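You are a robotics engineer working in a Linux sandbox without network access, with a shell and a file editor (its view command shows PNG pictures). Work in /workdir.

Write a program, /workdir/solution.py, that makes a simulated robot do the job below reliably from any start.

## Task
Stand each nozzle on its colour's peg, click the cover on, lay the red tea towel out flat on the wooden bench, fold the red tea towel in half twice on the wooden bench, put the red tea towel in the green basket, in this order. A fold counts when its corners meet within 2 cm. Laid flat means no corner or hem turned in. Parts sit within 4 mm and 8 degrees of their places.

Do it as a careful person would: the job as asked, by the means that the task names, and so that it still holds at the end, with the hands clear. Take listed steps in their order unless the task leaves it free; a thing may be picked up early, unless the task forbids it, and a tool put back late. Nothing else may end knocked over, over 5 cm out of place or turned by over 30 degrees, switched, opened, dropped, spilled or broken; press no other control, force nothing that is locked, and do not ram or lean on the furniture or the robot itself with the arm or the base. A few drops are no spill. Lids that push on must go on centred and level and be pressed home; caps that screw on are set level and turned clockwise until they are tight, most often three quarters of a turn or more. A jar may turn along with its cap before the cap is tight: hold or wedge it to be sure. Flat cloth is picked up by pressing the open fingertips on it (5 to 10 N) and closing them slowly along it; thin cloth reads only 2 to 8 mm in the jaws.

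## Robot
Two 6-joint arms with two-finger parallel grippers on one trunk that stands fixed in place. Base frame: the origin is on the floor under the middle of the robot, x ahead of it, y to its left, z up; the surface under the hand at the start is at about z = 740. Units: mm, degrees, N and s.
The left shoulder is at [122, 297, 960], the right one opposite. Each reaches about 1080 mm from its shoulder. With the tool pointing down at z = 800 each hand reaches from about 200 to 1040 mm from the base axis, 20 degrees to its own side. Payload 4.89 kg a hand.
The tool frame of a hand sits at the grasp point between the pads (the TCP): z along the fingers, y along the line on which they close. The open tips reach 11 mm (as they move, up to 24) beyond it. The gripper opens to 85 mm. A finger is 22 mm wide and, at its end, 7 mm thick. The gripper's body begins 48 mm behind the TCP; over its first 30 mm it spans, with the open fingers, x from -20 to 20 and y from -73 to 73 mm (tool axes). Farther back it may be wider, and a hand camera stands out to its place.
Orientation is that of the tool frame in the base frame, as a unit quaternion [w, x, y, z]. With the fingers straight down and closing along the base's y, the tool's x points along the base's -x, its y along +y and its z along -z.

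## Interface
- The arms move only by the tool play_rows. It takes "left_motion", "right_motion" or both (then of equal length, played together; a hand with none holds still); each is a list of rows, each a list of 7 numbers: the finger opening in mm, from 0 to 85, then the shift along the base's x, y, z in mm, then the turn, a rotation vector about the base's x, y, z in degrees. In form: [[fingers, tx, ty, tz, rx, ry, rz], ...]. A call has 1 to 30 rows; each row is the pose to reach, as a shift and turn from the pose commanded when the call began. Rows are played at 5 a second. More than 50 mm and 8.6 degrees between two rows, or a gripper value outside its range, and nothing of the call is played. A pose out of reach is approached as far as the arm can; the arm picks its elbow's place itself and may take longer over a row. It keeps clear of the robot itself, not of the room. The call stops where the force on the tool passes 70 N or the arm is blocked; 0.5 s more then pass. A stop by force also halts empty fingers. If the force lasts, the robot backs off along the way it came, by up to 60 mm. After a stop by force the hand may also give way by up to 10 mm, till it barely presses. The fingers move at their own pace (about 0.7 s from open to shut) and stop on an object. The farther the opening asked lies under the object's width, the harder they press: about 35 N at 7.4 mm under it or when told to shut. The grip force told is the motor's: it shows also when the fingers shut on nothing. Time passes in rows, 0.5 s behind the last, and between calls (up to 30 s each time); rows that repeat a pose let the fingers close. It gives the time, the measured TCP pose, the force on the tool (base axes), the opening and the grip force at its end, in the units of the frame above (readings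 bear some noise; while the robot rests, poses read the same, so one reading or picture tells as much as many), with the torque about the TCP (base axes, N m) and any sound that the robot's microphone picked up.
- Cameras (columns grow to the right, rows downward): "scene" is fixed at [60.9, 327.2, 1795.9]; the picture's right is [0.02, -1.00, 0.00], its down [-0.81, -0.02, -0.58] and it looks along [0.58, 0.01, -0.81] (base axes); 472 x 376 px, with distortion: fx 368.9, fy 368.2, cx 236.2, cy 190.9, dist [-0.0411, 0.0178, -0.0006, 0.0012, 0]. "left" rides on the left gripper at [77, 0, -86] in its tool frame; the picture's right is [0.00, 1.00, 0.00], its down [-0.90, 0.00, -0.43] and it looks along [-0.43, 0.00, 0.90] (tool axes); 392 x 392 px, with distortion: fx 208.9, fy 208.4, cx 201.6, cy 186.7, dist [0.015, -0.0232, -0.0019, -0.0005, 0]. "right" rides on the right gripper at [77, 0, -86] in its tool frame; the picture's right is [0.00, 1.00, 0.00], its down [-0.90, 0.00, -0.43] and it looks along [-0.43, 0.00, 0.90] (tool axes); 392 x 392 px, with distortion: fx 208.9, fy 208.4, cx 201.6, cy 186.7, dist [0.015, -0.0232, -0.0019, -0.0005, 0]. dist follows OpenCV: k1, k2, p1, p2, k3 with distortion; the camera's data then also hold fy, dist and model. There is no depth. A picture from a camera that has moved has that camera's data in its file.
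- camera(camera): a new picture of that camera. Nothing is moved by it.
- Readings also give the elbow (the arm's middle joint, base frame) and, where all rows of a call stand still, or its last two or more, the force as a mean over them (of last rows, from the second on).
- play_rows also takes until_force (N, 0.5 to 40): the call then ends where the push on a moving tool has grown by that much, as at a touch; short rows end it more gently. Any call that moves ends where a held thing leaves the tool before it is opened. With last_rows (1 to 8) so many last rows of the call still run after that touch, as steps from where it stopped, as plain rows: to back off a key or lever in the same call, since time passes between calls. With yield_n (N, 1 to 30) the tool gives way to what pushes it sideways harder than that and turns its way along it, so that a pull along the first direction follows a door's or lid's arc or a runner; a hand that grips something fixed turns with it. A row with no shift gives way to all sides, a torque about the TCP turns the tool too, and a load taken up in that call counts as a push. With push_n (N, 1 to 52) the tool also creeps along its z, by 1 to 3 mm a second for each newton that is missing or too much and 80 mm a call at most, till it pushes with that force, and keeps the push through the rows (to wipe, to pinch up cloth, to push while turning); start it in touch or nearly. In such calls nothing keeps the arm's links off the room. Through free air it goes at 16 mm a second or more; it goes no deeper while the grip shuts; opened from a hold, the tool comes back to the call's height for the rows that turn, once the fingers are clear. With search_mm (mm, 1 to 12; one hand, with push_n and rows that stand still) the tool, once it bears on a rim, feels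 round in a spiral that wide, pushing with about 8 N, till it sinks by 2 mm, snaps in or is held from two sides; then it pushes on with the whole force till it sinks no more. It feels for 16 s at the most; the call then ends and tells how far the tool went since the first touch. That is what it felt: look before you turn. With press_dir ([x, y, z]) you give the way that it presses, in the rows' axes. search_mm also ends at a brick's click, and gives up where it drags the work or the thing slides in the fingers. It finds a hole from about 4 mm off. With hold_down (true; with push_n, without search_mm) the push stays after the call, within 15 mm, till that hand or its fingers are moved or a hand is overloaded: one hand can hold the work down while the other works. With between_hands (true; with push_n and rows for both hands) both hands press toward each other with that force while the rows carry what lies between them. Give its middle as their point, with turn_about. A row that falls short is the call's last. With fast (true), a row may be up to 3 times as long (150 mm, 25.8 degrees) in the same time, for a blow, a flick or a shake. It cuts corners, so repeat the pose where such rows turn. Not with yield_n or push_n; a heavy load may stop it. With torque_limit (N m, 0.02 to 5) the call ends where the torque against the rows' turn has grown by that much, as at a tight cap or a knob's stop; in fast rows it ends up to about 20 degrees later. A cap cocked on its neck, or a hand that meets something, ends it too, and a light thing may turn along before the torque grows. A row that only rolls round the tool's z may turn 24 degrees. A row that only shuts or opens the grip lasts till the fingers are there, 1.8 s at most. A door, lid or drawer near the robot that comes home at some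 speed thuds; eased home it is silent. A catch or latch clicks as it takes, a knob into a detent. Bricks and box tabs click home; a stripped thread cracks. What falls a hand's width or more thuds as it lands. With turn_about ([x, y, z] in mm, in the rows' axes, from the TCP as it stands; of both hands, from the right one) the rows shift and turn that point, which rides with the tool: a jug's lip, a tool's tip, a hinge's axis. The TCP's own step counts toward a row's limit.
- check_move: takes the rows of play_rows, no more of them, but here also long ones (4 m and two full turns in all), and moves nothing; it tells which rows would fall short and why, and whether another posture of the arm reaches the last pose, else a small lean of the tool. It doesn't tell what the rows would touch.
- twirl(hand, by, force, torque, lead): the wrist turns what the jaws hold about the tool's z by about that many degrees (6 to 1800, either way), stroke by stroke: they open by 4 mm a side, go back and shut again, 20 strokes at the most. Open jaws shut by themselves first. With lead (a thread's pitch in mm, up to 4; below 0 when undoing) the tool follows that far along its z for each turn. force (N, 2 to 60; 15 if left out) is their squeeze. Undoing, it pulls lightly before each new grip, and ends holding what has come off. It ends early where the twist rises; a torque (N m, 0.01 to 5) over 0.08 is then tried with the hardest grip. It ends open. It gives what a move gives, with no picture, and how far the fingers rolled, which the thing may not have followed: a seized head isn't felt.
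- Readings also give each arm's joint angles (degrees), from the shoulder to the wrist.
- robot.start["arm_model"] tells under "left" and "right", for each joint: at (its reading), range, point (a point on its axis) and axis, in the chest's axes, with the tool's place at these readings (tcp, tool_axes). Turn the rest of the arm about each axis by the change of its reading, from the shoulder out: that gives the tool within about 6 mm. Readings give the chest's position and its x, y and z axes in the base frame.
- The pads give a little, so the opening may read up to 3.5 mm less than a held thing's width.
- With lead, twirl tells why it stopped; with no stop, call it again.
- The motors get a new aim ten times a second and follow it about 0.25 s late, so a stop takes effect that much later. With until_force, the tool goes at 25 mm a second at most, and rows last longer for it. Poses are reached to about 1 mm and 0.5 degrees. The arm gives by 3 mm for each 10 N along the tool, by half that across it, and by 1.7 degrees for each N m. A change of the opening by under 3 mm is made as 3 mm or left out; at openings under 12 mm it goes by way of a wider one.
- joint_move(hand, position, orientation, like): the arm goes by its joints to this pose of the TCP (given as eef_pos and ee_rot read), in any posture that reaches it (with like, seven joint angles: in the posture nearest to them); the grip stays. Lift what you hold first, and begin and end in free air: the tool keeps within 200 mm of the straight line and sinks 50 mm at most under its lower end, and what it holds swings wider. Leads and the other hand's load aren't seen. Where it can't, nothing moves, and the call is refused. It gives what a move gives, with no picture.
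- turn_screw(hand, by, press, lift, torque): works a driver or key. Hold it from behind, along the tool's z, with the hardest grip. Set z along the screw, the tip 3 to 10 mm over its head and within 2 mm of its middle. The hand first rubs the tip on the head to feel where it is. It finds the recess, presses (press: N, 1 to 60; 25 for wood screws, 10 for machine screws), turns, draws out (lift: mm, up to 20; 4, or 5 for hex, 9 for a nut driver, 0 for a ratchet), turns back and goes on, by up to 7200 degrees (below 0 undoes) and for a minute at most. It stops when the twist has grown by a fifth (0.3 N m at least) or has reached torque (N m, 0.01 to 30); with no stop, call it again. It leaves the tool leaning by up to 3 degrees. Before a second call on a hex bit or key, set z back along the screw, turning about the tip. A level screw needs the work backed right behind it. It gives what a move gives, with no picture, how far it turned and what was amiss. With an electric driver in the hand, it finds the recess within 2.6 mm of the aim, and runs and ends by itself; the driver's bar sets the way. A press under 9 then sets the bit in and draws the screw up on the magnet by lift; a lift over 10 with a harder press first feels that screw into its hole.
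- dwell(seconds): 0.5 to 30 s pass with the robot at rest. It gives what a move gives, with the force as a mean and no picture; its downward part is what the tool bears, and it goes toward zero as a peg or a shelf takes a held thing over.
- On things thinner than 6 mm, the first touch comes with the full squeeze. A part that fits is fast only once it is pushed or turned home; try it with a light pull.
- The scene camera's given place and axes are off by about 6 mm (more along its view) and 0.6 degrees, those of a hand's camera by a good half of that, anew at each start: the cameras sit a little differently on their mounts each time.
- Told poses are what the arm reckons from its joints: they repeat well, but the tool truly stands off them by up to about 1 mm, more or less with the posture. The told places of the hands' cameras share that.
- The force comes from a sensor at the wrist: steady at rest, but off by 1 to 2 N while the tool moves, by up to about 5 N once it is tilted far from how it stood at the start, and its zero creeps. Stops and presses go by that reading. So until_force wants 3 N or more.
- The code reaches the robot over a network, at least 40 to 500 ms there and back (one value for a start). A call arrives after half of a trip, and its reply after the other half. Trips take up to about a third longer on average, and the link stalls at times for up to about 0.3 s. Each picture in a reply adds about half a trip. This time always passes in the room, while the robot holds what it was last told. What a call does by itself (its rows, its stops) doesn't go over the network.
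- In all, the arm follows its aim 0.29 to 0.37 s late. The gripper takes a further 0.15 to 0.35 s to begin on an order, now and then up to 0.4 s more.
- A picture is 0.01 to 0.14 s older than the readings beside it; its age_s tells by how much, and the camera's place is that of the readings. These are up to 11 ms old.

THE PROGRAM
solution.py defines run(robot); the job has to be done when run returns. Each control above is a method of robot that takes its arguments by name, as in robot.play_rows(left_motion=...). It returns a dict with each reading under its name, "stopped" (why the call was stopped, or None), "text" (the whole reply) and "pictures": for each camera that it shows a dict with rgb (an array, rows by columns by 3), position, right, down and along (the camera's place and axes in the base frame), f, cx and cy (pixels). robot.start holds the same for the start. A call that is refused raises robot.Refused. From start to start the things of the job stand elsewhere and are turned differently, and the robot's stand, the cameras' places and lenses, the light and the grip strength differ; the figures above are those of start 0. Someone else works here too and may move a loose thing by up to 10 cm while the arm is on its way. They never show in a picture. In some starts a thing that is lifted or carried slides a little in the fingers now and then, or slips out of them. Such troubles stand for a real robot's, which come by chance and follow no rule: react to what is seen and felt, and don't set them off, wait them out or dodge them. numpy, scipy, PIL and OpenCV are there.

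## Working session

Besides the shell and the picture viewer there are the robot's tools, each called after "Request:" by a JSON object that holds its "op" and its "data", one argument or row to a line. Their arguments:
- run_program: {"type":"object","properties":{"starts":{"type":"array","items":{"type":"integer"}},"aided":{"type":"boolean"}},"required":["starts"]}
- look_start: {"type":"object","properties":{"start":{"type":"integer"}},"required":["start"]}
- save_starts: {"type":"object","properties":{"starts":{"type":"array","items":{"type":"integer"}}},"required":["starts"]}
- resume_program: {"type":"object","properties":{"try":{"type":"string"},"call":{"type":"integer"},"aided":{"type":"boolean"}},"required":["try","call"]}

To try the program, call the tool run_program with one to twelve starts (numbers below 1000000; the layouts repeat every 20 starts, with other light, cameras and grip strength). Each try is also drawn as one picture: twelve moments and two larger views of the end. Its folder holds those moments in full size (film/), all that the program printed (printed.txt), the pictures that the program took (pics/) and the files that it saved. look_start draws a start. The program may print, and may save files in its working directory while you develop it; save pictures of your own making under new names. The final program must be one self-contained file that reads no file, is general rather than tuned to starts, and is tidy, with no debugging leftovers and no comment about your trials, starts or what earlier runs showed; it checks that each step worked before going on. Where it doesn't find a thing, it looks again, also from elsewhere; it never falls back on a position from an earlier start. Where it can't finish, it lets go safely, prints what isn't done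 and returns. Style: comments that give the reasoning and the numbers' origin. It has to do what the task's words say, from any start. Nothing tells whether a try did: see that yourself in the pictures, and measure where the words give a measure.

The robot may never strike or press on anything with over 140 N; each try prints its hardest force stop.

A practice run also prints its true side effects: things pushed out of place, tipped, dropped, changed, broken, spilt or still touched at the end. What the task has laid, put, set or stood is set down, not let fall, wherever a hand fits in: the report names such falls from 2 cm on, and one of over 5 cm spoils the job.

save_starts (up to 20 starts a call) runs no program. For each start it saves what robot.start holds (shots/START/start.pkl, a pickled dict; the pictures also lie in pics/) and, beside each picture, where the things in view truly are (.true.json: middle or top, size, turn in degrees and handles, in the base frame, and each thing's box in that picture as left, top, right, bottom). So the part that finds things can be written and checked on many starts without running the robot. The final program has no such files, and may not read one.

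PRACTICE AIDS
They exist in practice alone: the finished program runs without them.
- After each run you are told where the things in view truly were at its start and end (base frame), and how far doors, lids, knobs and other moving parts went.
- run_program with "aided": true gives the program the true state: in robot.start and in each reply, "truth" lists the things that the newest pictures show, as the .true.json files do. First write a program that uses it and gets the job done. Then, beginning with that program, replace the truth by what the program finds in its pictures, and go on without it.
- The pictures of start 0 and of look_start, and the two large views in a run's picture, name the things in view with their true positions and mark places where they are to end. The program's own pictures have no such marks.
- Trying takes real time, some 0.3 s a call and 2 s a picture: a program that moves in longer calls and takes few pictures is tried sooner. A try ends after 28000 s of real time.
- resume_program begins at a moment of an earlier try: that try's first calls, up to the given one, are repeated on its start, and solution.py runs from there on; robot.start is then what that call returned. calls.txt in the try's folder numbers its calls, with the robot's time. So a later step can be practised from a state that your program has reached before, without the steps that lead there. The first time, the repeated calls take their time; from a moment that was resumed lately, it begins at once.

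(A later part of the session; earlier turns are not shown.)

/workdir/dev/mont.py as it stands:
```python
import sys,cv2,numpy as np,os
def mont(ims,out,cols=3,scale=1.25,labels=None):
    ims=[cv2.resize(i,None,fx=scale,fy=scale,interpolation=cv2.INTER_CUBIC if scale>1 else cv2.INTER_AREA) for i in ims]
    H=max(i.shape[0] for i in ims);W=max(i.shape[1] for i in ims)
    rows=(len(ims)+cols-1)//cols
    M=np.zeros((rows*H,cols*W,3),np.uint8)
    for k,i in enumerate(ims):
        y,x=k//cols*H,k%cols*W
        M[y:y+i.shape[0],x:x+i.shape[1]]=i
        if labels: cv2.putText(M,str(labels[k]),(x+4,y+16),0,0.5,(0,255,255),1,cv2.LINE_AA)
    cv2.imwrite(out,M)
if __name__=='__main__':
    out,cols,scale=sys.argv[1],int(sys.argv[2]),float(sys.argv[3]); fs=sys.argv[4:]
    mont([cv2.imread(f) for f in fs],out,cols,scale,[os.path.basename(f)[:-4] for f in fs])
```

Request:
{"op": "run_program", "data": {
  "starts": [3,4,7,10,12,17],
  "aided": true
}}

```text
start 3: the program ran to its end; ended at 159 s after 50 calls; force stops 0; side effects: none; picture: runs/011_start3/film.png
truly, at the start (base frame, mm): red piping nozzle middle [477.0, 197.0, 766.0], turned -135.0 degrees; orange piping nozzle middle [368.0, 222.0, 766.0], turned -135.0 degrees; yellow piping nozzle middle [544.0, 130.0, 766.0], turned -135.0 degrees; green piping nozzle middle [410.0, 264.0, 766.0], turned -135.0 degrees; blue piping nozzle middle [502.0, 88.0, 766.0], turned -135.0 degrees; purple piping nozzle middle [435.0, 155.0, 766.0], turned -135.0 degrees; case cover middle [504.0, 334.0, 784.0], turned -135.0 degrees; red tea towel middle [741.0, 460.0, 759.0], its own corners [[838.0, 461.0, 741.0], [822.0, 387.0, 741.0], [622.0, 502.0, 741.0], [749.0, 606.0, 741.0]],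 26% lying open; wooden bench top [890.0, 327.0, 740.0], turned -135.0 degrees; towel basket top [1032.0, 706.0, 744.0], turned -139.0 degrees; nozzle leaflet middle [855.0, -64.0, 873.0], turned -138.0 degrees; nozzle case middle [614.0, 224.0, 765.0], turned -135.0 degrees; nozzle tray middle [511.0, 231.0, 746.0], turned -135.0 degrees
truly, at the end (base frame, mm): red piping nozzle middle [477.0, 197.0, 766.0], turned -135.0 degrees; orange piping nozzle middle [368.0, 222.0, 766.0], turned -135.0 degrees; yellow piping nozzle middle [544.0, 130.0, 766.0], turned -135.0 degrees; green piping nozzle middle [410.0, 264.0, 766.0], turned -135.0 degrees; blue piping nozzle middle [502.0, 88.0, 766.0], turned -135.0 degrees; purple piping nozzle middle [435.0, 155.0, 766.0], turned -135.0 degrees; case cover middle [504.0, 334.0, 784.0], turned -135.0 degrees; red tea towel middle [774.0, 445.0, 742.0], its own corners [[1018.0, 356.0, 742.0], [787.0, 194.0, 741.0], [531.0, 537.0, 745.0], [746.0, 640.0, 741.0]], 96% lying open; wooden bench top [890.0, 327.0, 740.0], turned -135.0 degrees; towel basket top [1032.0, 706.0, 744.0], turned -139.0 degrees; nozzle leaflet middle [855.0, -64.0, 873.0], turned -138.0 degrees; nozzle case middle [614.0, 224.0, 765.0], turned -135.0 degrees; nozzle tray middle [511.0, 231.0, 746.0], turned -135.0 degrees
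 355.0, 746.0], [840.0, 231.0, 741.0], [579.0, 566.0, 746.0], [706.0, 647.0, 741.0]] 0.68 766.0 {}
   AB [[84.0, 45.0], [-103.0, 33.0], [-51.0, -389.0], [96.0, -356.0]] z [746. 741. 746. 741.] sides [187.8 424.7 150.7 401.1]
3 3 0.6738492381716119 89.8 148.561993598938
pinch t 98.4 pos [950.4 354.2 766.2] err [0. 0. 0.] F [ 0.2 -0.3  6.4] gap 2.4 31.4 q [-4.4, 66.4, 0.0, 43.6, 116.1, 89.9, -0.3]
laid t 100.3 pos [1000.   368.8  769. ] err [ 0.3  0.1 -1.3] F [-0.6 -0.7  3.1] gap 2.4 32.0 q [-5.0, 68.8, 0.0, 43.2, 130.8, 90.3, 0.1]
   TOWEL [[1039.0, 372.0, 742.0], [841.0, 230.0, 741.0], [595.0, 568.0, 746.0], [733.0, 632.0, 741.0]] 0.76 769.0 {}
   AB [[137.0, 74.0], [-103.0, 34.0], [-38.0, -379.0], [105.0, -327.0]] z [742. 741. 746. 741.] sides [243.7 418.1 152.2 401.5]
4 0 0.75186848436247 106.2 171.02667832374573
pinch t 114.9 pos [618.9 559.4 765.3] err [0. 0. 0.] F [-1.1  0.8  7.6] gap 2.0 21.5 q [-27.4, 31.9, 0.0, 111.3, 143.3, 90.0, 51.4]
laid t 117.3 pos [545.3 468.1 766.1] err [-1.  -0.3 -1.9] F [0.2 0.6 1.8] gap 2.0 21.2 q [-21.7, 24.2, 0.0, 125.7, 149.4, 89.8, 57.2]
   TOWEL [[1015.0, 405.0, 742.0], [844.0, 213.0, 741.0], [508.0, 471.0, 743.0], [673.0, 611.0, 741.0]] 0.89 763.0 {}
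   AB [[144.0, 33.0], [-113.0, 48.0], [-168.0, -372.0], [47.0, -354.0]] z [742. 741. 743. 741.] sides [257.1 423.6 216.4 399.3]
5 2 0.8513953488372092 123.6 198.95856547355652
pinch t 132.5 pos [837.2 238.2 765.3] err [0. 0. 0.] F [ 0.5 -0.3  7.2] gap 2.0 21.6 q [3.4, 54.9, 0.0, 65.2, 120.2, 89.8, 20.0]
laid t 134.6 pos [825.6 188.8 765.7] err [-0.8  0.4 -2.3] F [-0.9  1.   3.9] gap 2.0 22.5 q [7.2, 55.3, 0.0, 64.3, 119.3, 90.3, 24.3]
   TOWEL [[1022.0, 365.0, 742.0], [828.0, 160.0, 741.0], [509.0, 440.0, 744.0], [685.0, 602.0, 741.0]] 0.94 763.0 {}
   AB [[120.0, 66.0], [-162.0, 74.0], [-190.0, -349.0], [49.0, -339.0]] z [742. 741. 744. 741.] sides [282.2 424.5 239.2 412. ]
6 1 0.8353889334402567 140.9 227.4631655216217
pinch t 149.4 pos [674.9 595.1 765.3] err [0. 0. 0.] F [0.4 1.2 6.8] gap 2.4 22.2 q [-27.8, 37.7, 0.0, 99.8, 137.8, 90.4, -20.3]
laid t 151.6 pos [727.2 649.3 766.8] err [-0.2 -0.2 -1.2] F [-1.3  0.   4.7] gap 2.4 21.7 q [-30.0, 44.2, 0.0, 86.3, 130.2, 89.9, -22.9]
   TOWEL [[1018.0, 356.0, 742.0], [787.0, 194.0, 741.0], [531.0, 537.0, 745.0], [746.0, 640.0, 741.0]] 0.96 761.0 {}
   AB [[111.0, 70.0], [-167.0, 21.0], [-105.0, -402.0], [120.0, -323.0]] z [742. 741. 745. 741.] sides [282.1 428.  238.4 393.2]
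7 3 0.9355012028869286 157.9 255.7069935798645

start 4: the program ran to its end; ended at 147 s after 50 calls; force stops 0; side effects: none; picture: runs/011_start4/film.png
truly, at the start (base frame, mm): red piping nozzle middle [477.0, 197.0, 766.0], turned -135.0 degrees; orange piping nozzle middle [368.0, 222.0, 766.0], turned -135.0 degrees; yellow piping nozzle middle [544.0, 130.0, 766.0], turned -135.0 degrees; green piping nozzle middle [410.0, 264.0, 766.0], turned -135.0 degrees; blue piping nozzle middle [502.0, 88.0, 766.0], turned -135.0 degrees; purple piping nozzle middle [435.0, 155.0, 766.0], turned -135.0 degrees; case cover middle [504.0, 334.0, 784.0], turned -135.0 degrees; red tea towel middle [741.0, 460.0, 759.0], its own corners [[838.0, 461.0, 741.0], [822.0, 387.0, 741.0], [622.0, 502.0, 741.0], [749.0, 606.0, 741.0]], 26% lying open; wooden bench top [890.0, 327.0, 740.0], turned -135.0 degrees; towel basket top [1017.0, 717.0, 744.0], turned -127.0 degrees; nozzle leaflet middle [805.0, -74.0, 873.0], turned -140.0 degrees; nozzle case middle [614.0, 224.0, 765.0], turned -135.0 degrees; nozzle tray middle [511.0, 231.0, 746.0], turned -135.0 degrees
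truly, at the end (base frame, mm): red piping nozzle middle [477.0, 197.0, 766.0], turned -135.0 degrees; orange piping nozzle middle [368.0, 222.0, 766.0], turned -135.0 degrees; yellow piping nozzle middle [544.0, 130.0, 766.0], turned -135.0 degrees; green piping nozzle middle [410.0, 264.0, 766.0], turned -135.0 degrees; blue piping nozzle middle [502.0, 88.0, 766.0], turned -135.0 degrees; purple piping nozzle middle [435.0, 155.0, 766.0], turned -135.0 degrees; case cover middle [504.0, 334.0, 784.0], turned -135.0 degrees; red tea towel middle [734.0, 431.0, 744.0], its own corners [[962.0, 326.0, 743.0], [761.0, 197.0, 741.0], [520.0, 495.0, 741.0], [736.0, 680.0, 741.0]], 89% lying open; wooden bench top [890.0, 327.0, 740.0], turned -135.0 degrees; towel basket top [1017.0, 717.0, 744.0], turned -127.0 degrees; nozzle leaflet middle [805.0, -74.0, 873.0], turned -140.0 degrees; nozzle case middle [614.0, 224.0, 765.0], turned -135.0 degrees; nozzle tray middle [511.0, 231.0, 746.0], turned -135.0 degrees; green basket middle [1017.0, 717.0, 760.0], turned -127.0 degrees
 359.0, 744.0], [821.0, 305.0, 741.0], [640.0, 543.0, 741.0], [697.0, 673.0, 741.0]] 0.46 782.0 {}
   AB [[55.0, 10.0], [-64.0, -33.0], [-24.0, -330.0], [108.0, -381.0]] z [744. 741. 741. 741.] sides [127.1 299.  141.9 394.6]
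3 3 0.4377225340817963 77.4 134.49824285507202
pinch t 89.6 pos [906.2 353.3 765.5] err [0. 0. 0.] F [ 0.3 -0.3  7.6] gap 0.0 14.6 q [-4.7, 62.1, 0.0, 50.6, 113.0, 89.8, 82.5]
laid t 93.5 pos [997.9 369.  766.2] err [-1.8  0.3 -4.1] F [-0.2 -0.3  1. ] gap 0.0 15.0 q [-5.0, 68.6, 0.0, 44.3, 131.8, 90.4, -0.1]
   TOWEL [[934.0, 361.0, 744.0], [821.0, 305.0, 741.0], [640.0, 543.0, 741.0], [699.0, 675.0, 741.0]] 0.47 783.0 {}
   AB [[55.0, 7.0], [-64.0, -33.0], [-24.0, -330.0], [111.0, -381.0]] z [744. 741. 741. 741.] sides [126.2 299.  144.6 392.2]
4 0 0.4432638331996792 98.9 161.25325059890747
pinch t 106.5 pos [654.4 480.5 765.4] err [0. 0. 0.] F [ 1.  -1.4  8.4] gap 2.3 24.4 q [-18.7, 33.9, 0.0, 107.1, 140.8, 90.2, 70.0]
laid t 108.9 pos [545.  468.4 766. ] err [-1.3 -0.  -2. ] F [ 0.4 -0.4  2.9] gap 2.3 24.0 q [-21.8, 24.1, 0.0, 126.0, 149.9, 89.8, 66.9]
   TOWEL [[871.0, 328.0, 744.0], [741.0, 316.0, 741.0], [564.0, 552.0, 742.0], [700.0, 667.0, 741.0]] 0.58 778.0 {}
   AB [[-13.0, -14.0], [-113.0, -98.0], [-71.0, -390.0], [106.0, -375.0]] z [744. 741. 742. 741.] sides [130.6 295.  178.1 379.7]
5 2 0.5444667201283079 114.8 187.2277534008026
pinch t 122.4 pos [782.1 323.1 765.2] err [0. 0. 0.] F [-0.2  1.4  8. ] gap 2.7 27.3 q [-2.9, 46.8, 0.0, 81.7, 128.4, 90.3, 0.2]
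laid t 125.0 pos [825.6 187.6 765.5] err [-0.8 -0.8 -2.5] F [-0.3 -0.2  2.7] gap 2.7 27.3 q [7.1, 55.2, 0.0, 64.7, 119.8, 89.5, 9.6]
   TOWEL [[904.0, 168.0, 743.0], [763.0, 188.0, 741.0], [561.0, 505.0, 741.0], [837.0, 579.0, 741.0]] 0.74 775.0 {}
   AB [[-103.0, 122.0], [-188.0, 8.0], [-107.0, -359.0], [141.0, -216.0]] z [743. 741. 741. 741.] sides [142.4 375.9 285.7 416.4]
6 1 0.6293504410585404 130.5 213.42174577713013
pinch t 138.3 pos [815.  550.8 765.7] err [0. 0. 0.] F [0.7 1.  6.5] gap 2.1 28.4 q [-19.9, 51.1, 0.0, 73.0, 123.9, 89.9, -48.0]
laid t 140.9 pos [726.9 648.5 765.7] err [-0.5 -1.  -2.3] F [-0.9 -2.   5.2] gap 2.1 28.5 q [-29.8, 44.3, 0.0, 86.6, 130.8, 90.3, -57.9]
   TOWEL [[962.0, 326.0, 743.0], [761.0, 197.0, 741.0], [520.0, 495.0, 741.0], [736.0, 680.0, 741.0]] 0.89 771.0 {}
   AB [[50.0, 52.0], [-183.0, 1.0], [-143.0, -380.0], [141.0, -359.0]] z [743. 741. 741. 741.] sides [238.8 383.3 284.4 420. ]
7 3 0.7937530072173216 147.3 238.96216320991516

start 7: the program ran to its end; ended at 163 s after 50 calls; force stops 0; side effects: none; picture: runs/011_start7/film.png
truly, at the start (base frame, mm): red piping nozzle middle [477.0, 197.0, 766.0], turned -135.0 degrees; orange piping nozzle middle [368.0, 222.0, 766.0], turned -135.0 degrees; yellow piping nozzle middle [544.0, 130.0, 766.0], turned -135.0 degrees; green piping nozzle middle [410.0, 264.0, 766.0], turned -135.0 degrees; blue piping nozzle middle [502.0, 88.0, 766.0], turned -135.0 degrees; purple piping nozzle middle [435.0, 155.0, 766.0], turned -135.0 degrees; case cover middle [504.0, 334.0, 784.0], turned -135.0 degrees; red tea towel middle [741.0, 460.0, 759.0], its own corners [[838.0, 461.0, 741.0], [822.0, 387.0, 741.0], [622.0, 502.0, 741.0], [749.0, 606.0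, 741.0]], 26% lying open; wooden bench top [890.0, 327.0, 740.0], turned -135.0 degrees; towel basket top [1022.0, 699.0, 744.0], turned -125.0 degrees; nozzle leaflet middle [813.0, -76.0, 873.0], turned -140.0 degrees; nozzle case middle [614.0, 224.0, 765.0], turned -135.0 degrees; nozzle tray middle [511.0, 231.0, 746.0], turned -135.0 degrees
truly, at the end (base frame, mm): red piping nozzle middle [477.0, 197.0, 766.0], turned -135.0 degrees; orange piping nozzle middle [368.0, 222.0, 766.0], turned -135.0 degrees; yellow piping nozzle middle [544.0, 130.0, 766.0], turned -135.0 degrees; green piping nozzle middle [410.0, 264.0, 766.0], turned -135.0 degrees; blue piping nozzle middle [502.0, 88.0, 766.0], turned -135.0 degrees; purple piping nozzle middle [435.0, 155.0, 766.0], turned -135.0 degrees; case cover middle [504.0, 334.0, 784.0], turned -135.0 degrees; red tea towel middle [775.0, 448.0, 743.0], its own corners [[1012.0, 369.0, 741.0], [787.0, 193.0, 741.0], [537.0, 541.0, 745.0], [754.0, 657.0, 741.0]], 93% lying open; wooden bench top [890.0, 327.0, 740.0], turned -135.0 degrees; towel basket top [1022.0, 699.0, 744.0], turned -125.0 degrees; nozzle leaflet middle [813.0, -76.0, 873.0], turned -140.0 degrees; nozzle case middle [614.0, 224.0, 765.0], turned -135.0 degrees; nozzle tray middle [511.0, 231.0, 746.0], turned -135.0 degrees; green basket middle [1022.0, 699.0, 760.0], turned -125.0 degrees
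[[976.0, 358.0, 741.0], [834.0, 250.0, 741.0], [624.0, 596.0, 745.0], [749.0, 683.0, 741.0]] 0.56 788.0 {}
   AB [[83.0, 39.0], [-94.0, 15.0], [2.0, -378.0], [152.0, -351.0]] z [741. 741. 745. 741.] sides [178.4 404.8 152.3 396.4]
3 3 0.5357337610264635 86.8 147.47971487045288
pinch t 98.5 pos [942.9 362.1 765.6] err [0. 0. 0.] F [ 0.  -1.   7.1] gap 2.9 11.6 q [-5.0, 66.1, 0.0, 43.8, 114.1, 89.8, -0.1]
laid t 101.8 pos [999.2 369.1 767.1] err [-0.5  0.4 -3.2] F [0.4 0.1 2.8] gap 2.4 10.5 q [-5.1, 69.0, 0.0, 43.1, 130.4, 90.0, 0.2]
   TOWEL [[1033.0, 384.0, 741.0], [833.0, 241.0, 742.0], [639.0, 598.0, 744.0], [759.0, 646.0, 741.0]] 0.63 788.0 {}
   AB [[141.0, 61.0], [-101.0, 21.0], [14.0, -369.0], [133.0, -318.0]] z [741. 742. 744. 741.] sides [245.9 406.3 129.3 379.1]
4 0 0.6174178027265437 108.0 181.11048102378845
pinch t 120.2 pos [660.8 586.3 765.1] err [0. 0. 0.] F [-1.  -1.2  6.5] gap 1.9 20.2 q [-27.8, 36.4, 0.0, 102.2, 138.2, 90.2, 37.3]
laid t 124.0 pos [546.  468.2 766.5] err [-0.3 -0.2 -1.5] F [ 0.8 -0.9  3.7] gap 1.9 20.0 q [-21.8, 24.1, 0.0, 126.0, 150.1, 89.5, 43.3]
   TOWEL [[1007.0, 374.0, 741.0], [826.0, 236.0, 742.0], [524.0, 482.0, 741.0], [688.0, 577.0, 741.0]] 0.67 774.0 {}
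   AB [[116.0, 49.0], [-110.0, 19.0], [-149.0, -368.0], [34.0, -320.0]] z [741. 742. 741. 741.] sides [227.6 389.5 189.5 378.1]
5 2 0.65457898957498 129.9 221.2869393825531
pinch t 137.5 pos [825.9 263.  764.8] err [0. 0. 0.] F [ 1.5 -1.6  7. ] gap 2.4 29.0 q [1.7, 52.9, 0.0, 69.5, 122.4, 89.8, 2.8]
laid t 140.8 pos [825.8 188.1 765. ] err [-0.6 -0.3 -3. ] F [-0.2 -0.7  1.5] gap 2.4 28.9 q [7.2, 55.3, 0.0, 64.3, 119.4, 90.1, 7.9]
   TOWEL [[1015.0, 357.0, 741.0], [831.0, 153.0, 741.0], [525.0, 430.0, 741.0], [689.0, 577.0, 741.0]] 0.92 764.0 {}
   AB [[110.0, 67.0], [-165.0, 81.0], [-185.0, -331.0], [35.0, -319.0]] z [741. 741. 741. 741.] sides [274.7 412.8 220.2 393.3]
6 1 0.8142742582197273 146.4 248.83605432510376
pinch t 153.9 pos [669.8 585.5 765.1] err [0. 0. 0.] F [ 0.2 -0.8  5.8] gap 2.4 22.1 q [-27.5, 37.1, 0.0, 101.1, 138.2, 89.9, -6.7]
laid t 157.4 pos [726.8 649.5 766.4] err [-0.6  0.  -1.6] F [0.4 0.  2.6] gap 2.4 21.9 q [-30.0, 44.2, 0.0, 86.6, 130.7, 90.0, -9.2]
   TOWEL [[1012.0, 369.0, 741.0], [787.0, 193.0, 741.0], [537.0, 541.0, 745.0], [754.0, 657.0, 741.0]] 0.93 759.0 {}
   AB [[116.0, 57.0], [-168.0, 22.0], [-98.0, -401.0], [137.0, -330.0]] z [741. 741. 745. 741.] sides [285.7 428.5 246.1 386.7]
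7 3 0.9183239775461106 162.7 276.8926725387573

start 10: the program ran to its end; ended at 142 s after 50 calls; force stops 0; side effects: none; picture: runs/011_start10/film.png
truly, at the start (base frame, mm): red piping nozzle middle [477.0, 197.0, 766.0], turned -135.0 degrees; orange piping nozzle middle [368.0, 222.0, 766.0], turned -135.0 degrees; yellow piping nozzle middle [544.0, 130.0, 766.0], turned -135.0 degrees; green piping nozzle middle [410.0, 264.0, 766.0], turned -135.0 degrees; blue piping nozzle middle [502.0, 88.0, 766.0], turned -135.0 degrees; purple piping nozzle middle [435.0, 155.0, 766.0], turned -135.0 degrees; case cover middle [504.0, 334.0, 784.0], turned -135.0 degrees; red tea towel middle [741.0, 460.0, 759.0], its own corners [[838.0, 461.0, 741.0], [822.0, 387.0, 741.0], [622.0, 502.0, 741.0], [749.0, 606.0, 741.0]], 26% lying open; wooden bench top [890.0, 327.0, 740.0], turned -135.0 degrees; towel basket top [1013.0, 692.0, 744.0], turned -152.0 degrees; nozzle leaflet middle [800.0, -91.0, 873.0], turned -127.0 degrees; nozzle tray middle [511.0, 231.0, 746.0], turned -135.0 degrees; nozzle case middle [614.0, 224.0, 765.0], turned -135.0 degrees
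truly, at the end (base frame, mm): red piping nozzle middle [477.0, 197.0, 766.0], turned -135.0 degrees; orange piping nozzle middle [368.0, 222.0, 766.0], turned -135.0 degrees; yellow piping nozzle middle [544.0, 130.0, 766.0], turned -135.0 degrees; green piping nozzle middle [410.0, 264.0, 766.0], turned -135.0 degrees; blue piping nozzle middle [502.0, 88.0, 766.0], turned -135.0 degrees; purple piping nozzle middle [435.0, 155.0, 766.0], turned -135.0 degrees; case cover middle [504.0, 334.0, 784.0], turned -135.0 degrees; red tea towel middle [763.0, 474.0, 742.0], its own corners [[1001.0, 365.0, 750.0], [758.0, 222.0, 741.0], [538.0, 581.0, 718.0], [735.0, 643.0, 741.0]], 93% lying open; wooden bench top [890.0, 327.0, 740.0], turned -135.0 degrees; towel basket top [1013.0, 692.0, 744.0], turned -152.0 degrees; nozzle leaflet middle [800.0, -91.0, 873.0], turned -127.0 degrees; nozzle case middle [614.0, 224.0, 765.0], turned -135.0 degrees; nozzle tray middle [511.0, 231.0, 746.0], turned -135.0 degrees; green basket middle [1013.0, 692.0, 760.0], turned -152.0 degrees
06.0, 358.0, 754.0], [797.0, 219.0, 742.0], [556.0, 566.0, 745.0], [711.0, 586.0, 741.0]] 0.85 763.0 {}
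   AB [[104.0, 60.0], [-142.0, 11.0], [-67.0, -405.0], [57.0, -310.0]] z [754. 742. 745. 741.] sides [251.3 422.5 156.3 373.1]
3 3 0.8242261427425822 71.5 109.36438393592834
pinch t 78.6 pos [974.4 354.4 767.2] err [0. 0. 0.] F [-0.9 -0.1  7.1] gap 2.8 20.5 q [-4.4, 67.3, 0.0, 44.0, 123.7, 89.7, 0.1]
laid t 80.8 pos [999.3 369.2 767.8] err [-0.4  0.5 -2.5] F [-0.2 -0.1  3.6] gap 2.8 20.8 q [-5.1, 68.8, 0.0, 43.5, 130.9, 89.9, -0.2]
   TOWEL [[1036.0, 371.0, 750.0], [807.0, 218.0, 742.0], [561.0, 562.0, 745.0], [730.0, 586.0, 741.0]] 0.9 757.0 {}
   AB [[134.0, 72.0], [-136.0, 18.0], [-66.0, -399.0], [70.0, -296.0]] z [750. 742. 745. 741.] sides [275.5 422.9 170.7 374.1]
4 0 0.8729430633520449 85.9 128.2188160419464
pinch t 93.5 pos [806.7 240.9 765.4] err [0. 0. 0.] F [ 1.2 -0.4  6.3] gap 2.4 23.2 q [3.4, 51.2, 0.0, 72.8, 124.0, 89.9, 2.4]
laid t 95.8 pos [826.3 188.4 765.8] err [-0.1  0.  -2.2] F [-0.1  0.3  2.3] gap 2.4 23.1 q [7.2, 55.4, 0.0, 64.0, 119.0, 89.9, 6.2]
   TOWEL [[1048.0, 335.0, 750.0], [829.0, 159.0, 741.0], [556.0, 483.0, 745.0], [733.0, 576.0, 741.0]] 0.94 763.0 {}
   AB [[117.0, 106.0], [-162.0, 76.0], [-126.0, -346.0], [65.0, -287.0]] z [750. 741. 745. 741.] sides [281.1 423.7 200.  396.7]
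5 1 0.8944987971130713 100.9 148.04826259613037
pinch t 113.7 pos [584.9 475.2 765.8] err [0. 0. 0.] F [ 0.6 -1.4  6.7] gap 2.1 15.7 q [-20.9, 27.7, 0.0, 119.3, 146.8, 89.7, 66.1]
laid t 116.0 pos [545.9 468.7 765.7] err [-0.4  0.3 -2.3] F [ 0.4 -0.9  3.2] gap 2.1 15.8 q [-21.6, 24.2, 0.0, 125.9, 150.2, 90.1, 65.4]
   TOWEL [[1000.0, 355.0, 750.0], [792.0, 169.0, 741.0], [501.0, 473.0, 745.0], [691.0, 575.0, 741.0]] 0.92 766.0 {}
   AB [[98.0, 58.0], [-181.0, 42.0], [-172.0, -378.0], [35.0, -316.0]] z [750. 741. 745. 741.] sides [279.2 420.8 215.7 379.4]
6 2 0.7786206896551725 121.7 178.61189150810242
pinch t 133.6 pos [678. 588. 766.] err [0. 0. 0.] F [-0.8  0.3  7.3] gap 8.0 6.0 q [-27.1, 37.8, 0.0, 99.6, 137.6, 90.4, -20.5]
laid t 136.0 pos [727.1 649.2 768.1] err [-0.3 -0.3  0.1] F [ 0.2 -0.9  5.3] gap 2.4 24.7 q [-30.0, 44.1, 0.0, 86.5, 130.3, 89.7, -23.9]
   TOWEL [[1001.0, 365.0, 750.0], [758.0, 222.0, 741.0], [538.0, 581.0, 718.0], [735.0, 643.0, 741.0]] 0.93 766.0 {}
   AB [[105.0, 52.0], [-168.0, -19.0], [-69.0, -429.0], [114.0, -333.0]] z [750. 741. 718. 741.] sides [282.1 421.7 207.8 384.9]
7 3 0.8769045709703287 142.4 208.552640914917

start 12: the program ran to its end; ended at 172 s after 50 calls; force stops 0; side effects: none; picture: runs/011_start12/film.png
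truly, at the start (base frame, mm): red piping nozzle middle [477.0, 197.0, 766.0], turned -135.0 degrees; orange piping nozzle middle [368.0, 222.0, 766.0], turned -135.0 degrees; yellow piping nozzle middle [544.0, 130.0, 766.0], turned -135.0 degrees; green piping nozzle middle [410.0, 264.0, 766.0], turned -135.0 degrees; blue piping nozzle middle [502.0, 88.0, 766.0], turned -135.0 degrees; purple piping nozzle middle [435.0, 155.0, 766.0], turned -135.0 degrees; case cover middle [504.0, 334.0, 784.0], turned -135.0 degrees; red tea towel middle [741.0, 460.0, 759.0], its own corners [[838.0, 461.0, 741.0], [822.0, 387.0, 741.0], [622.0, 502.0, 741.0], [749.0, 606.0, 741.0]], 26% lying open; wooden bench top [890.0, 327.0, 740.0], turned -135.0 degrees; towel basket top [997.0, 671.0, 744.0], turned -123.0 degrees; nozzle tray middle [511.0, 231.0, 746.0], turned -135.0 degrees; nozzle case middle [614.0, 224.0, 765.0], turned -135.0 degrees; nozzle leaflet middle [838.0, -126.0, 873.0], turned -134.0 degrees
truly, at the end (base frame, mm): red piping nozzle middle [477.0, 197.0, 766.0], turned -135.0 degrees; orange piping nozzle middle [368.0, 222.0, 766.0], turned -135.0 degrees; yellow piping nozzle middle [544.0, 130.0, 766.0], turned -135.0 degrees; green piping nozzle middle [410.0, 264.0, 766.0], turned -135.0 degrees; blue piping nozzle middle [502.0, 88.0, 766.0], turned -135.0 degrees; purple piping nozzle middle [435.0, 155.0, 766.0], turned -135.0 degrees; case cover middle [504.0, 334.0, 784.0], turned -135.0 degrees; red tea towel middle [721.0, 442.0, 746.0], its own corners [[941.0, 426.0, 741.0], [842.0, 321.0, 741.0], [559.0, 502.0, 748.0], [587.0, 610.0, 739.0]], 66% lying open; wooden bench top [890.0, 327.0, 740.0], turned -135.0 degrees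; towel basket top [997.0, 671.0, 744.0], turned -123.0 degrees; nozzle leaflet middle [838.0, -126.0, 873.0], turned -134.0 degrees; green basket middle [997.0, 671.0, 760.0], turned -123.0 degrees; nozzle case middle [614.0, 224.0, 765.0], turned -135.0 degrees; nozzle tray middle [511.0, 231.0, 746.0], turned -135.0 degrees
, 390.0, 741.0], [912.0, 327.0, 741.0], [578.0, 475.0, 741.0], [573.0, 520.0, 743.0]] 0.48 776.0 {}
   AB [[66.0, -23.0], [16.0, 16.0], [-116.0, -325.0], [-88.0, -361.0]] z [741. 741. 741. 743.] sides [ 63.5 365.3  45.3 370.6]
3 2 0.4465276663993585 92.8 166.99036049842834
pinch t 100.9 pos [909.  329.1 766.6] err [0. 0. 0.] F [-0.3  1.   6.2] gap 2.3 20.8 q [-2.9, 62.7, 0.0, 49.3, 112.6, 89.9, 29.6]
laid t 104.8 pos [826.3 188.4 767.1] err [-0.1  0.  -0.9] F [-1.8  1.4  7.1] gap 2.3 20.0 q [7.2, 55.3, 0.0, 64.1, 119.2, 90.1, 39.8]
   TOWEL [[910.0, 302.0, 741.0], [822.0, 209.0, 741.0], [583.0, 453.0, 745.0], [604.0, 528.0, 743.0]] 0.61 781.0 {}
   AB [[-4.0, 32.0], [-132.0, 35.0], [-128.0, -306.0], [-60.0, -344.0]] z [741. 741. 745. 743.] sides [128.  341.6  77.9 380.4]
4 1 0.5023416198877305 111.6 200.42955040931702
pinch t 119.8 pos [640.4 539.3 766.3] err [0. 0. 0.] F [ 0.5 -1.5  7.7] gap 2.3 20.0 q [-24.7, 33.3, 0.0, 108.3, 141.6, 90.0, -10.9]
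laid t 123.4 pos [727.2 649.9 766.9] err [-0.2  0.4 -1.1] F [-1.5 -0.1  3.8] gap 2.3 20.0 q [-29.9, 44.2, 0.0, 86.6, 130.8, 90.1, -15.7]
   TOWEL [[902.0, 324.0, 741.0], [779.0, 263.0, 741.0], [651.0, 607.0, 745.0], [779.0, 655.0, 752.0]] 0.65 777.0 {}
   AB [[6.0, 11.0], [-124.0, -33.0], [29.0, -367.0], [153.0, -310.0]] z [741. 741. 745. 752.] sides [137.3 367.1 136.9 353.3]
5 3 0.635589414595028 129.3 233.46661829948425
pinch t 137.2 pos [907.  329.  766.3] err [0. 0. 0.] F [0.3 0.  6.5] gap 1.7 24.8 q [-3.1, 62.7, 0.0, 49.3, 112.0, 89.5, 73.8]
laid t 141.7 pos [998.7 368.9 768.8] err [-1.   0.2 -1.5] F [-1.7  1.6  4.6] gap 1.3 23.6 q [-5.1, 68.5, 0.0, 44.3, 131.9, 90.1, 0.3]
   TOWEL [[998.0, 376.0, 743.0], [864.0, 323.0, 741.0], [654.0, 580.0, 741.0], [791.0, 657.0, 747.0]] 0.64 773.0 {}
   AB [[111.0, 42.0], [-21.0, -16.0], [12.0, -346.0], [163.0, -303.0]] z [743. 741. 741. 747.] sides [144.1 331.9 157.3 349. ]
6 0 0.6202405773857257 148.1 268.4927399158478
pinch t 160.4 pos [637.2 549.5 766.7] err [0. 0. 0.] F [ 0.3 -0.8  6.9] gap 8.9 3.7 q [-25.6, 33.2, 0.0, 108.5, 141.9, 90.3, 58.8]
laid t 164.2 pos [545.6 468.3 767.6] err [-0.7 -0.1 -0.4] F [ 0.2 -1.4 12.1] gap 3.3 23.6 q [-21.8, 23.9, 0.0, 125.9, 149.8, 89.8, 62.8]
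   TOWEL [[941.0, 426.0, 741.0], [842.0, 321.0, 741.0], [559.0, 502.0, 748.0], [587.0, 610.0, 739.0]] 0.66 769.0 {}
   AB [[106.0, -34.0], [-38.0, -30.0], [-110.0, -358.0], [-14.0, -414.0]] z [741. 741. 748. 739.] sides [144.3 336.  111.9 399. ]
7 2 0.624466720128308 171.3 321.6859793663025

start 17: the program ran to its end; ended at 166 s after 50 calls; force stops 0; side effects: none; picture: runs/011_start17/film.png
truly, at the start (base frame, mm): red piping nozzle middle [477.0, 197.0, 766.0], turned -135.0 degrees; orange piping nozzle middle [368.0, 222.0, 766.0], turned -135.0 degrees; yellow piping nozzle middle [544.0, 130.0, 766.0], turned -135.0 degrees; green piping nozzle middle [410.0, 264.0, 766.0], turned -135.0 degrees; blue piping nozzle middle [502.0, 88.0, 766.0], turned -135.0 degrees; purple piping nozzle middle [435.0, 155.0, 766.0], turned -135.0 degrees; case cover middle [504.0, 334.0, 784.0], turned -135.0 degrees; red tea towel middle [741.0, 460.0, 759.0], its own corners [[838.0, 461.0, 741.0], [822.0, 387.0, 741.0], [622.0, 502.0, 741.0], [749.0, 606.0, 741.0]], 26% lying open; wooden bench top [890.0, 327.0, 740.0], turned -135.0 degrees; towel basket top [955.0, 699.0, 744.0], turned -133.0 degrees; nozzle leaflet middle [824.0, -100.0, 873.0], turned -134.0 degrees; nozzle case middle [614.0, 224.0, 765.0], turned -135.0 degrees; nozzle tray middle [511.0, 231.0, 746.0], turned -135.0 degrees
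truly, at the end (base frame, mm): red piping nozzle middle [477.0, 197.0, 766.0], turned -135.0 degrees; orange piping nozzle middle [368.0, 222.0, 766.0], turned -135.0 degrees; yellow piping nozzle middle [544.0, 130.0, 766.0], turned -135.0 degrees; green piping nozzle middle [410.0, 264.0, 766.0], turned -135.0 degrees; blue piping nozzle middle [502.0, 88.0, 766.0], turned -135.0 degrees; purple piping nozzle middle [435.0, 155.0, 766.0], turned -135.0 degrees; case cover middle [504.0, 334.0, 784.0], turned -135.0 degrees; red tea towel middle [755.0, 499.0, 748.0], its own corners [[976.0, 436.0, 747.0], [757.0, 258.0, 742.0], [609.0, 633.0, 712.0], [744.0, 662.0, 741.0]], 69% lying open; wooden bench top [890.0, 327.0, 740.0], turned -135.0 degrees; towel basket top [955.0, 699.0, 744.0], turned -133.0 degrees; nozzle leaflet middle [824.0, -100.0, 873.0], turned -134.0 degrees; green basket middle [955.0, 699.0, 760.0], turned -133.0 degrees; nozzle case middle [614.0, 224.0, 765.0], turned -135.0 degrees; nozzle tray middle [511.0, 231.0, 746.0], turned -135.0 degrees
429.0, 743.0], [777.0, 244.0, 741.0], [603.0, 619.0, 723.0], [730.0, 657.0, 741.0]] 0.71 772.0 {}
   AB [[144.0, -1.0], [-139.0, -21.0], [4.0, -409.0], [120.0, -346.0]] z [743. 741. 723. 741.] sides [282.9 413.8 133.8 346.6]
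3 3 0.699494787489976 79.1 172.3342089653015
pinch t 90.9 pos [958.5 432.6 766.8] err [0. 0. 0.] F [-0.6 -1.7  7.7] gap 2.8 18.9 q [-9.5, 66.6, 0.0, 43.7, 117.8, 89.7, -0.2]
laid t 95.2 pos [999.5 368.6 769.8] err [-0.2 -0.1 -0.5] F [-1.7  0.5  6.2] gap 2.8 18.6 q [-5.0, 68.7, 0.0, 43.6, 131.2, 90.2, -0.2]
   TOWEL [[1040.0, 357.0, 744.0], [956.0, 321.0, 741.0], [629.0, 538.0, 741.0], [884.0, 618.0, 741.0]] 0.58 790.0 {}
   AB [[127.0, 85.0], [42.0, 51.0], [-35.0, -334.0], [202.0, -210.0]] z [744. 741. 741. 741.] sides [ 91.4 392.5 267.3 304.1]
4 0 0.5511547714514836 101.3 215.93143129348755
pinch t 113.3 pos [653.3 535.5 765.5] err [0. 0. 0.] F [-0.7 -1.   7.1] gap 1.9 15.1 q [-23.8, 34.6, 0.0, 105.9, 140.2, 90.1, 57.1]
laid t 117.6 pos [546.  468.4 769.1] err [-0.3 -0.   1.1] F [-0.7 -1.1 10.7] gap 1.9 14.7 q [-21.6, 23.7, 0.0, 126.1, 150.3, 90.1, 59.3]
   TOWEL [[910.0, 447.0, 746.0], [814.0, 308.0, 741.0], [536.0, 479.0, 747.0], [610.0, 565.0, 742.0]] 0.41 789.0 {}
   AB [[99.0, -71.0], [-67.0, -40.0], [-143.0, -358.0], [-30.0, -366.0]] z [746. 741. 747. 742.] sides [169.  326.4 113.6 322.4]
5 2 0.36991980753809145 124.3 264.2337007522583
pinch t 136.1 pos [789.8 331.7 765.4] err [0. 0. 0.] F [ 0.9 -0.8  6.5] gap 2.5 30.9 q [-3.7, 47.3, 0.0, 80.6, 128.2, 89.8, 31.8]
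laid t 140.4 pos [826.2 188.7 767. ] err [-0.2  0.3 -1. ] F [-0.4 -0.5  5.2] gap 2.5 30.5 q [7.1, 55.1, 0.0, 64.6, 119.7, 90.0, 42.6]
   TOWEL [[968.0, 262.0, 747.0], [850.0, 158.0, 741.0], [578.0, 345.0, 745.0], [661.0, 527.0, 743.0]] 0.67 792.0 {}
   AB [[9.0, 101.0], [-148.0, 91.0], [-208.0, -233.0], [-21.0, -303.0]] z [747. 741. 745. 743.] sides [157.4 330.1 200.  405.6]
6 1 0.4942101042502005 146.9 311.69419288635254
pinch t 155.7 pos [662.  504.1 765.4] err [0. 0. 0.] F [1.4 0.1 7. ] gap 2.5 29.8 q [-20.6, 34.8, 0.0, 105.7, 140.7, 90.1, -8.1]
laid t 160.2 pos [727.2 649.3 766.9] err [-0.2 -0.2 -1.1] F [-0.4 -0.6  3.5] gap 2.5 30.0 q [-29.9, 44.2, 0.0, 86.5, 130.5, 90.1, -17.3]
   TOWEL [[976.0, 436.0, 747.0], [757.0, 258.0, 742.0], [609.0, 633.0, 712.0], [744.0, 662.0, 741.0]] 0.69 789.0 {}
   AB [[138.0, -16.0], [-143.0, -45.0], [18.0, -415.0], [134.0, -340.0]] z [747. 742. 712. 741.] sides [282.3 404.3 141.1 323.9]
7 3 0.6749959903769046 165.4 344.6656439304352
```

```bash
cd /workdir; python3 dev/mont.py tmp/a.png 9 0.31 $(for s in 3 4 7 10 12 17; do ls runs/011_start$s/t*_plan.png; done)
```

```text
(no output)
```

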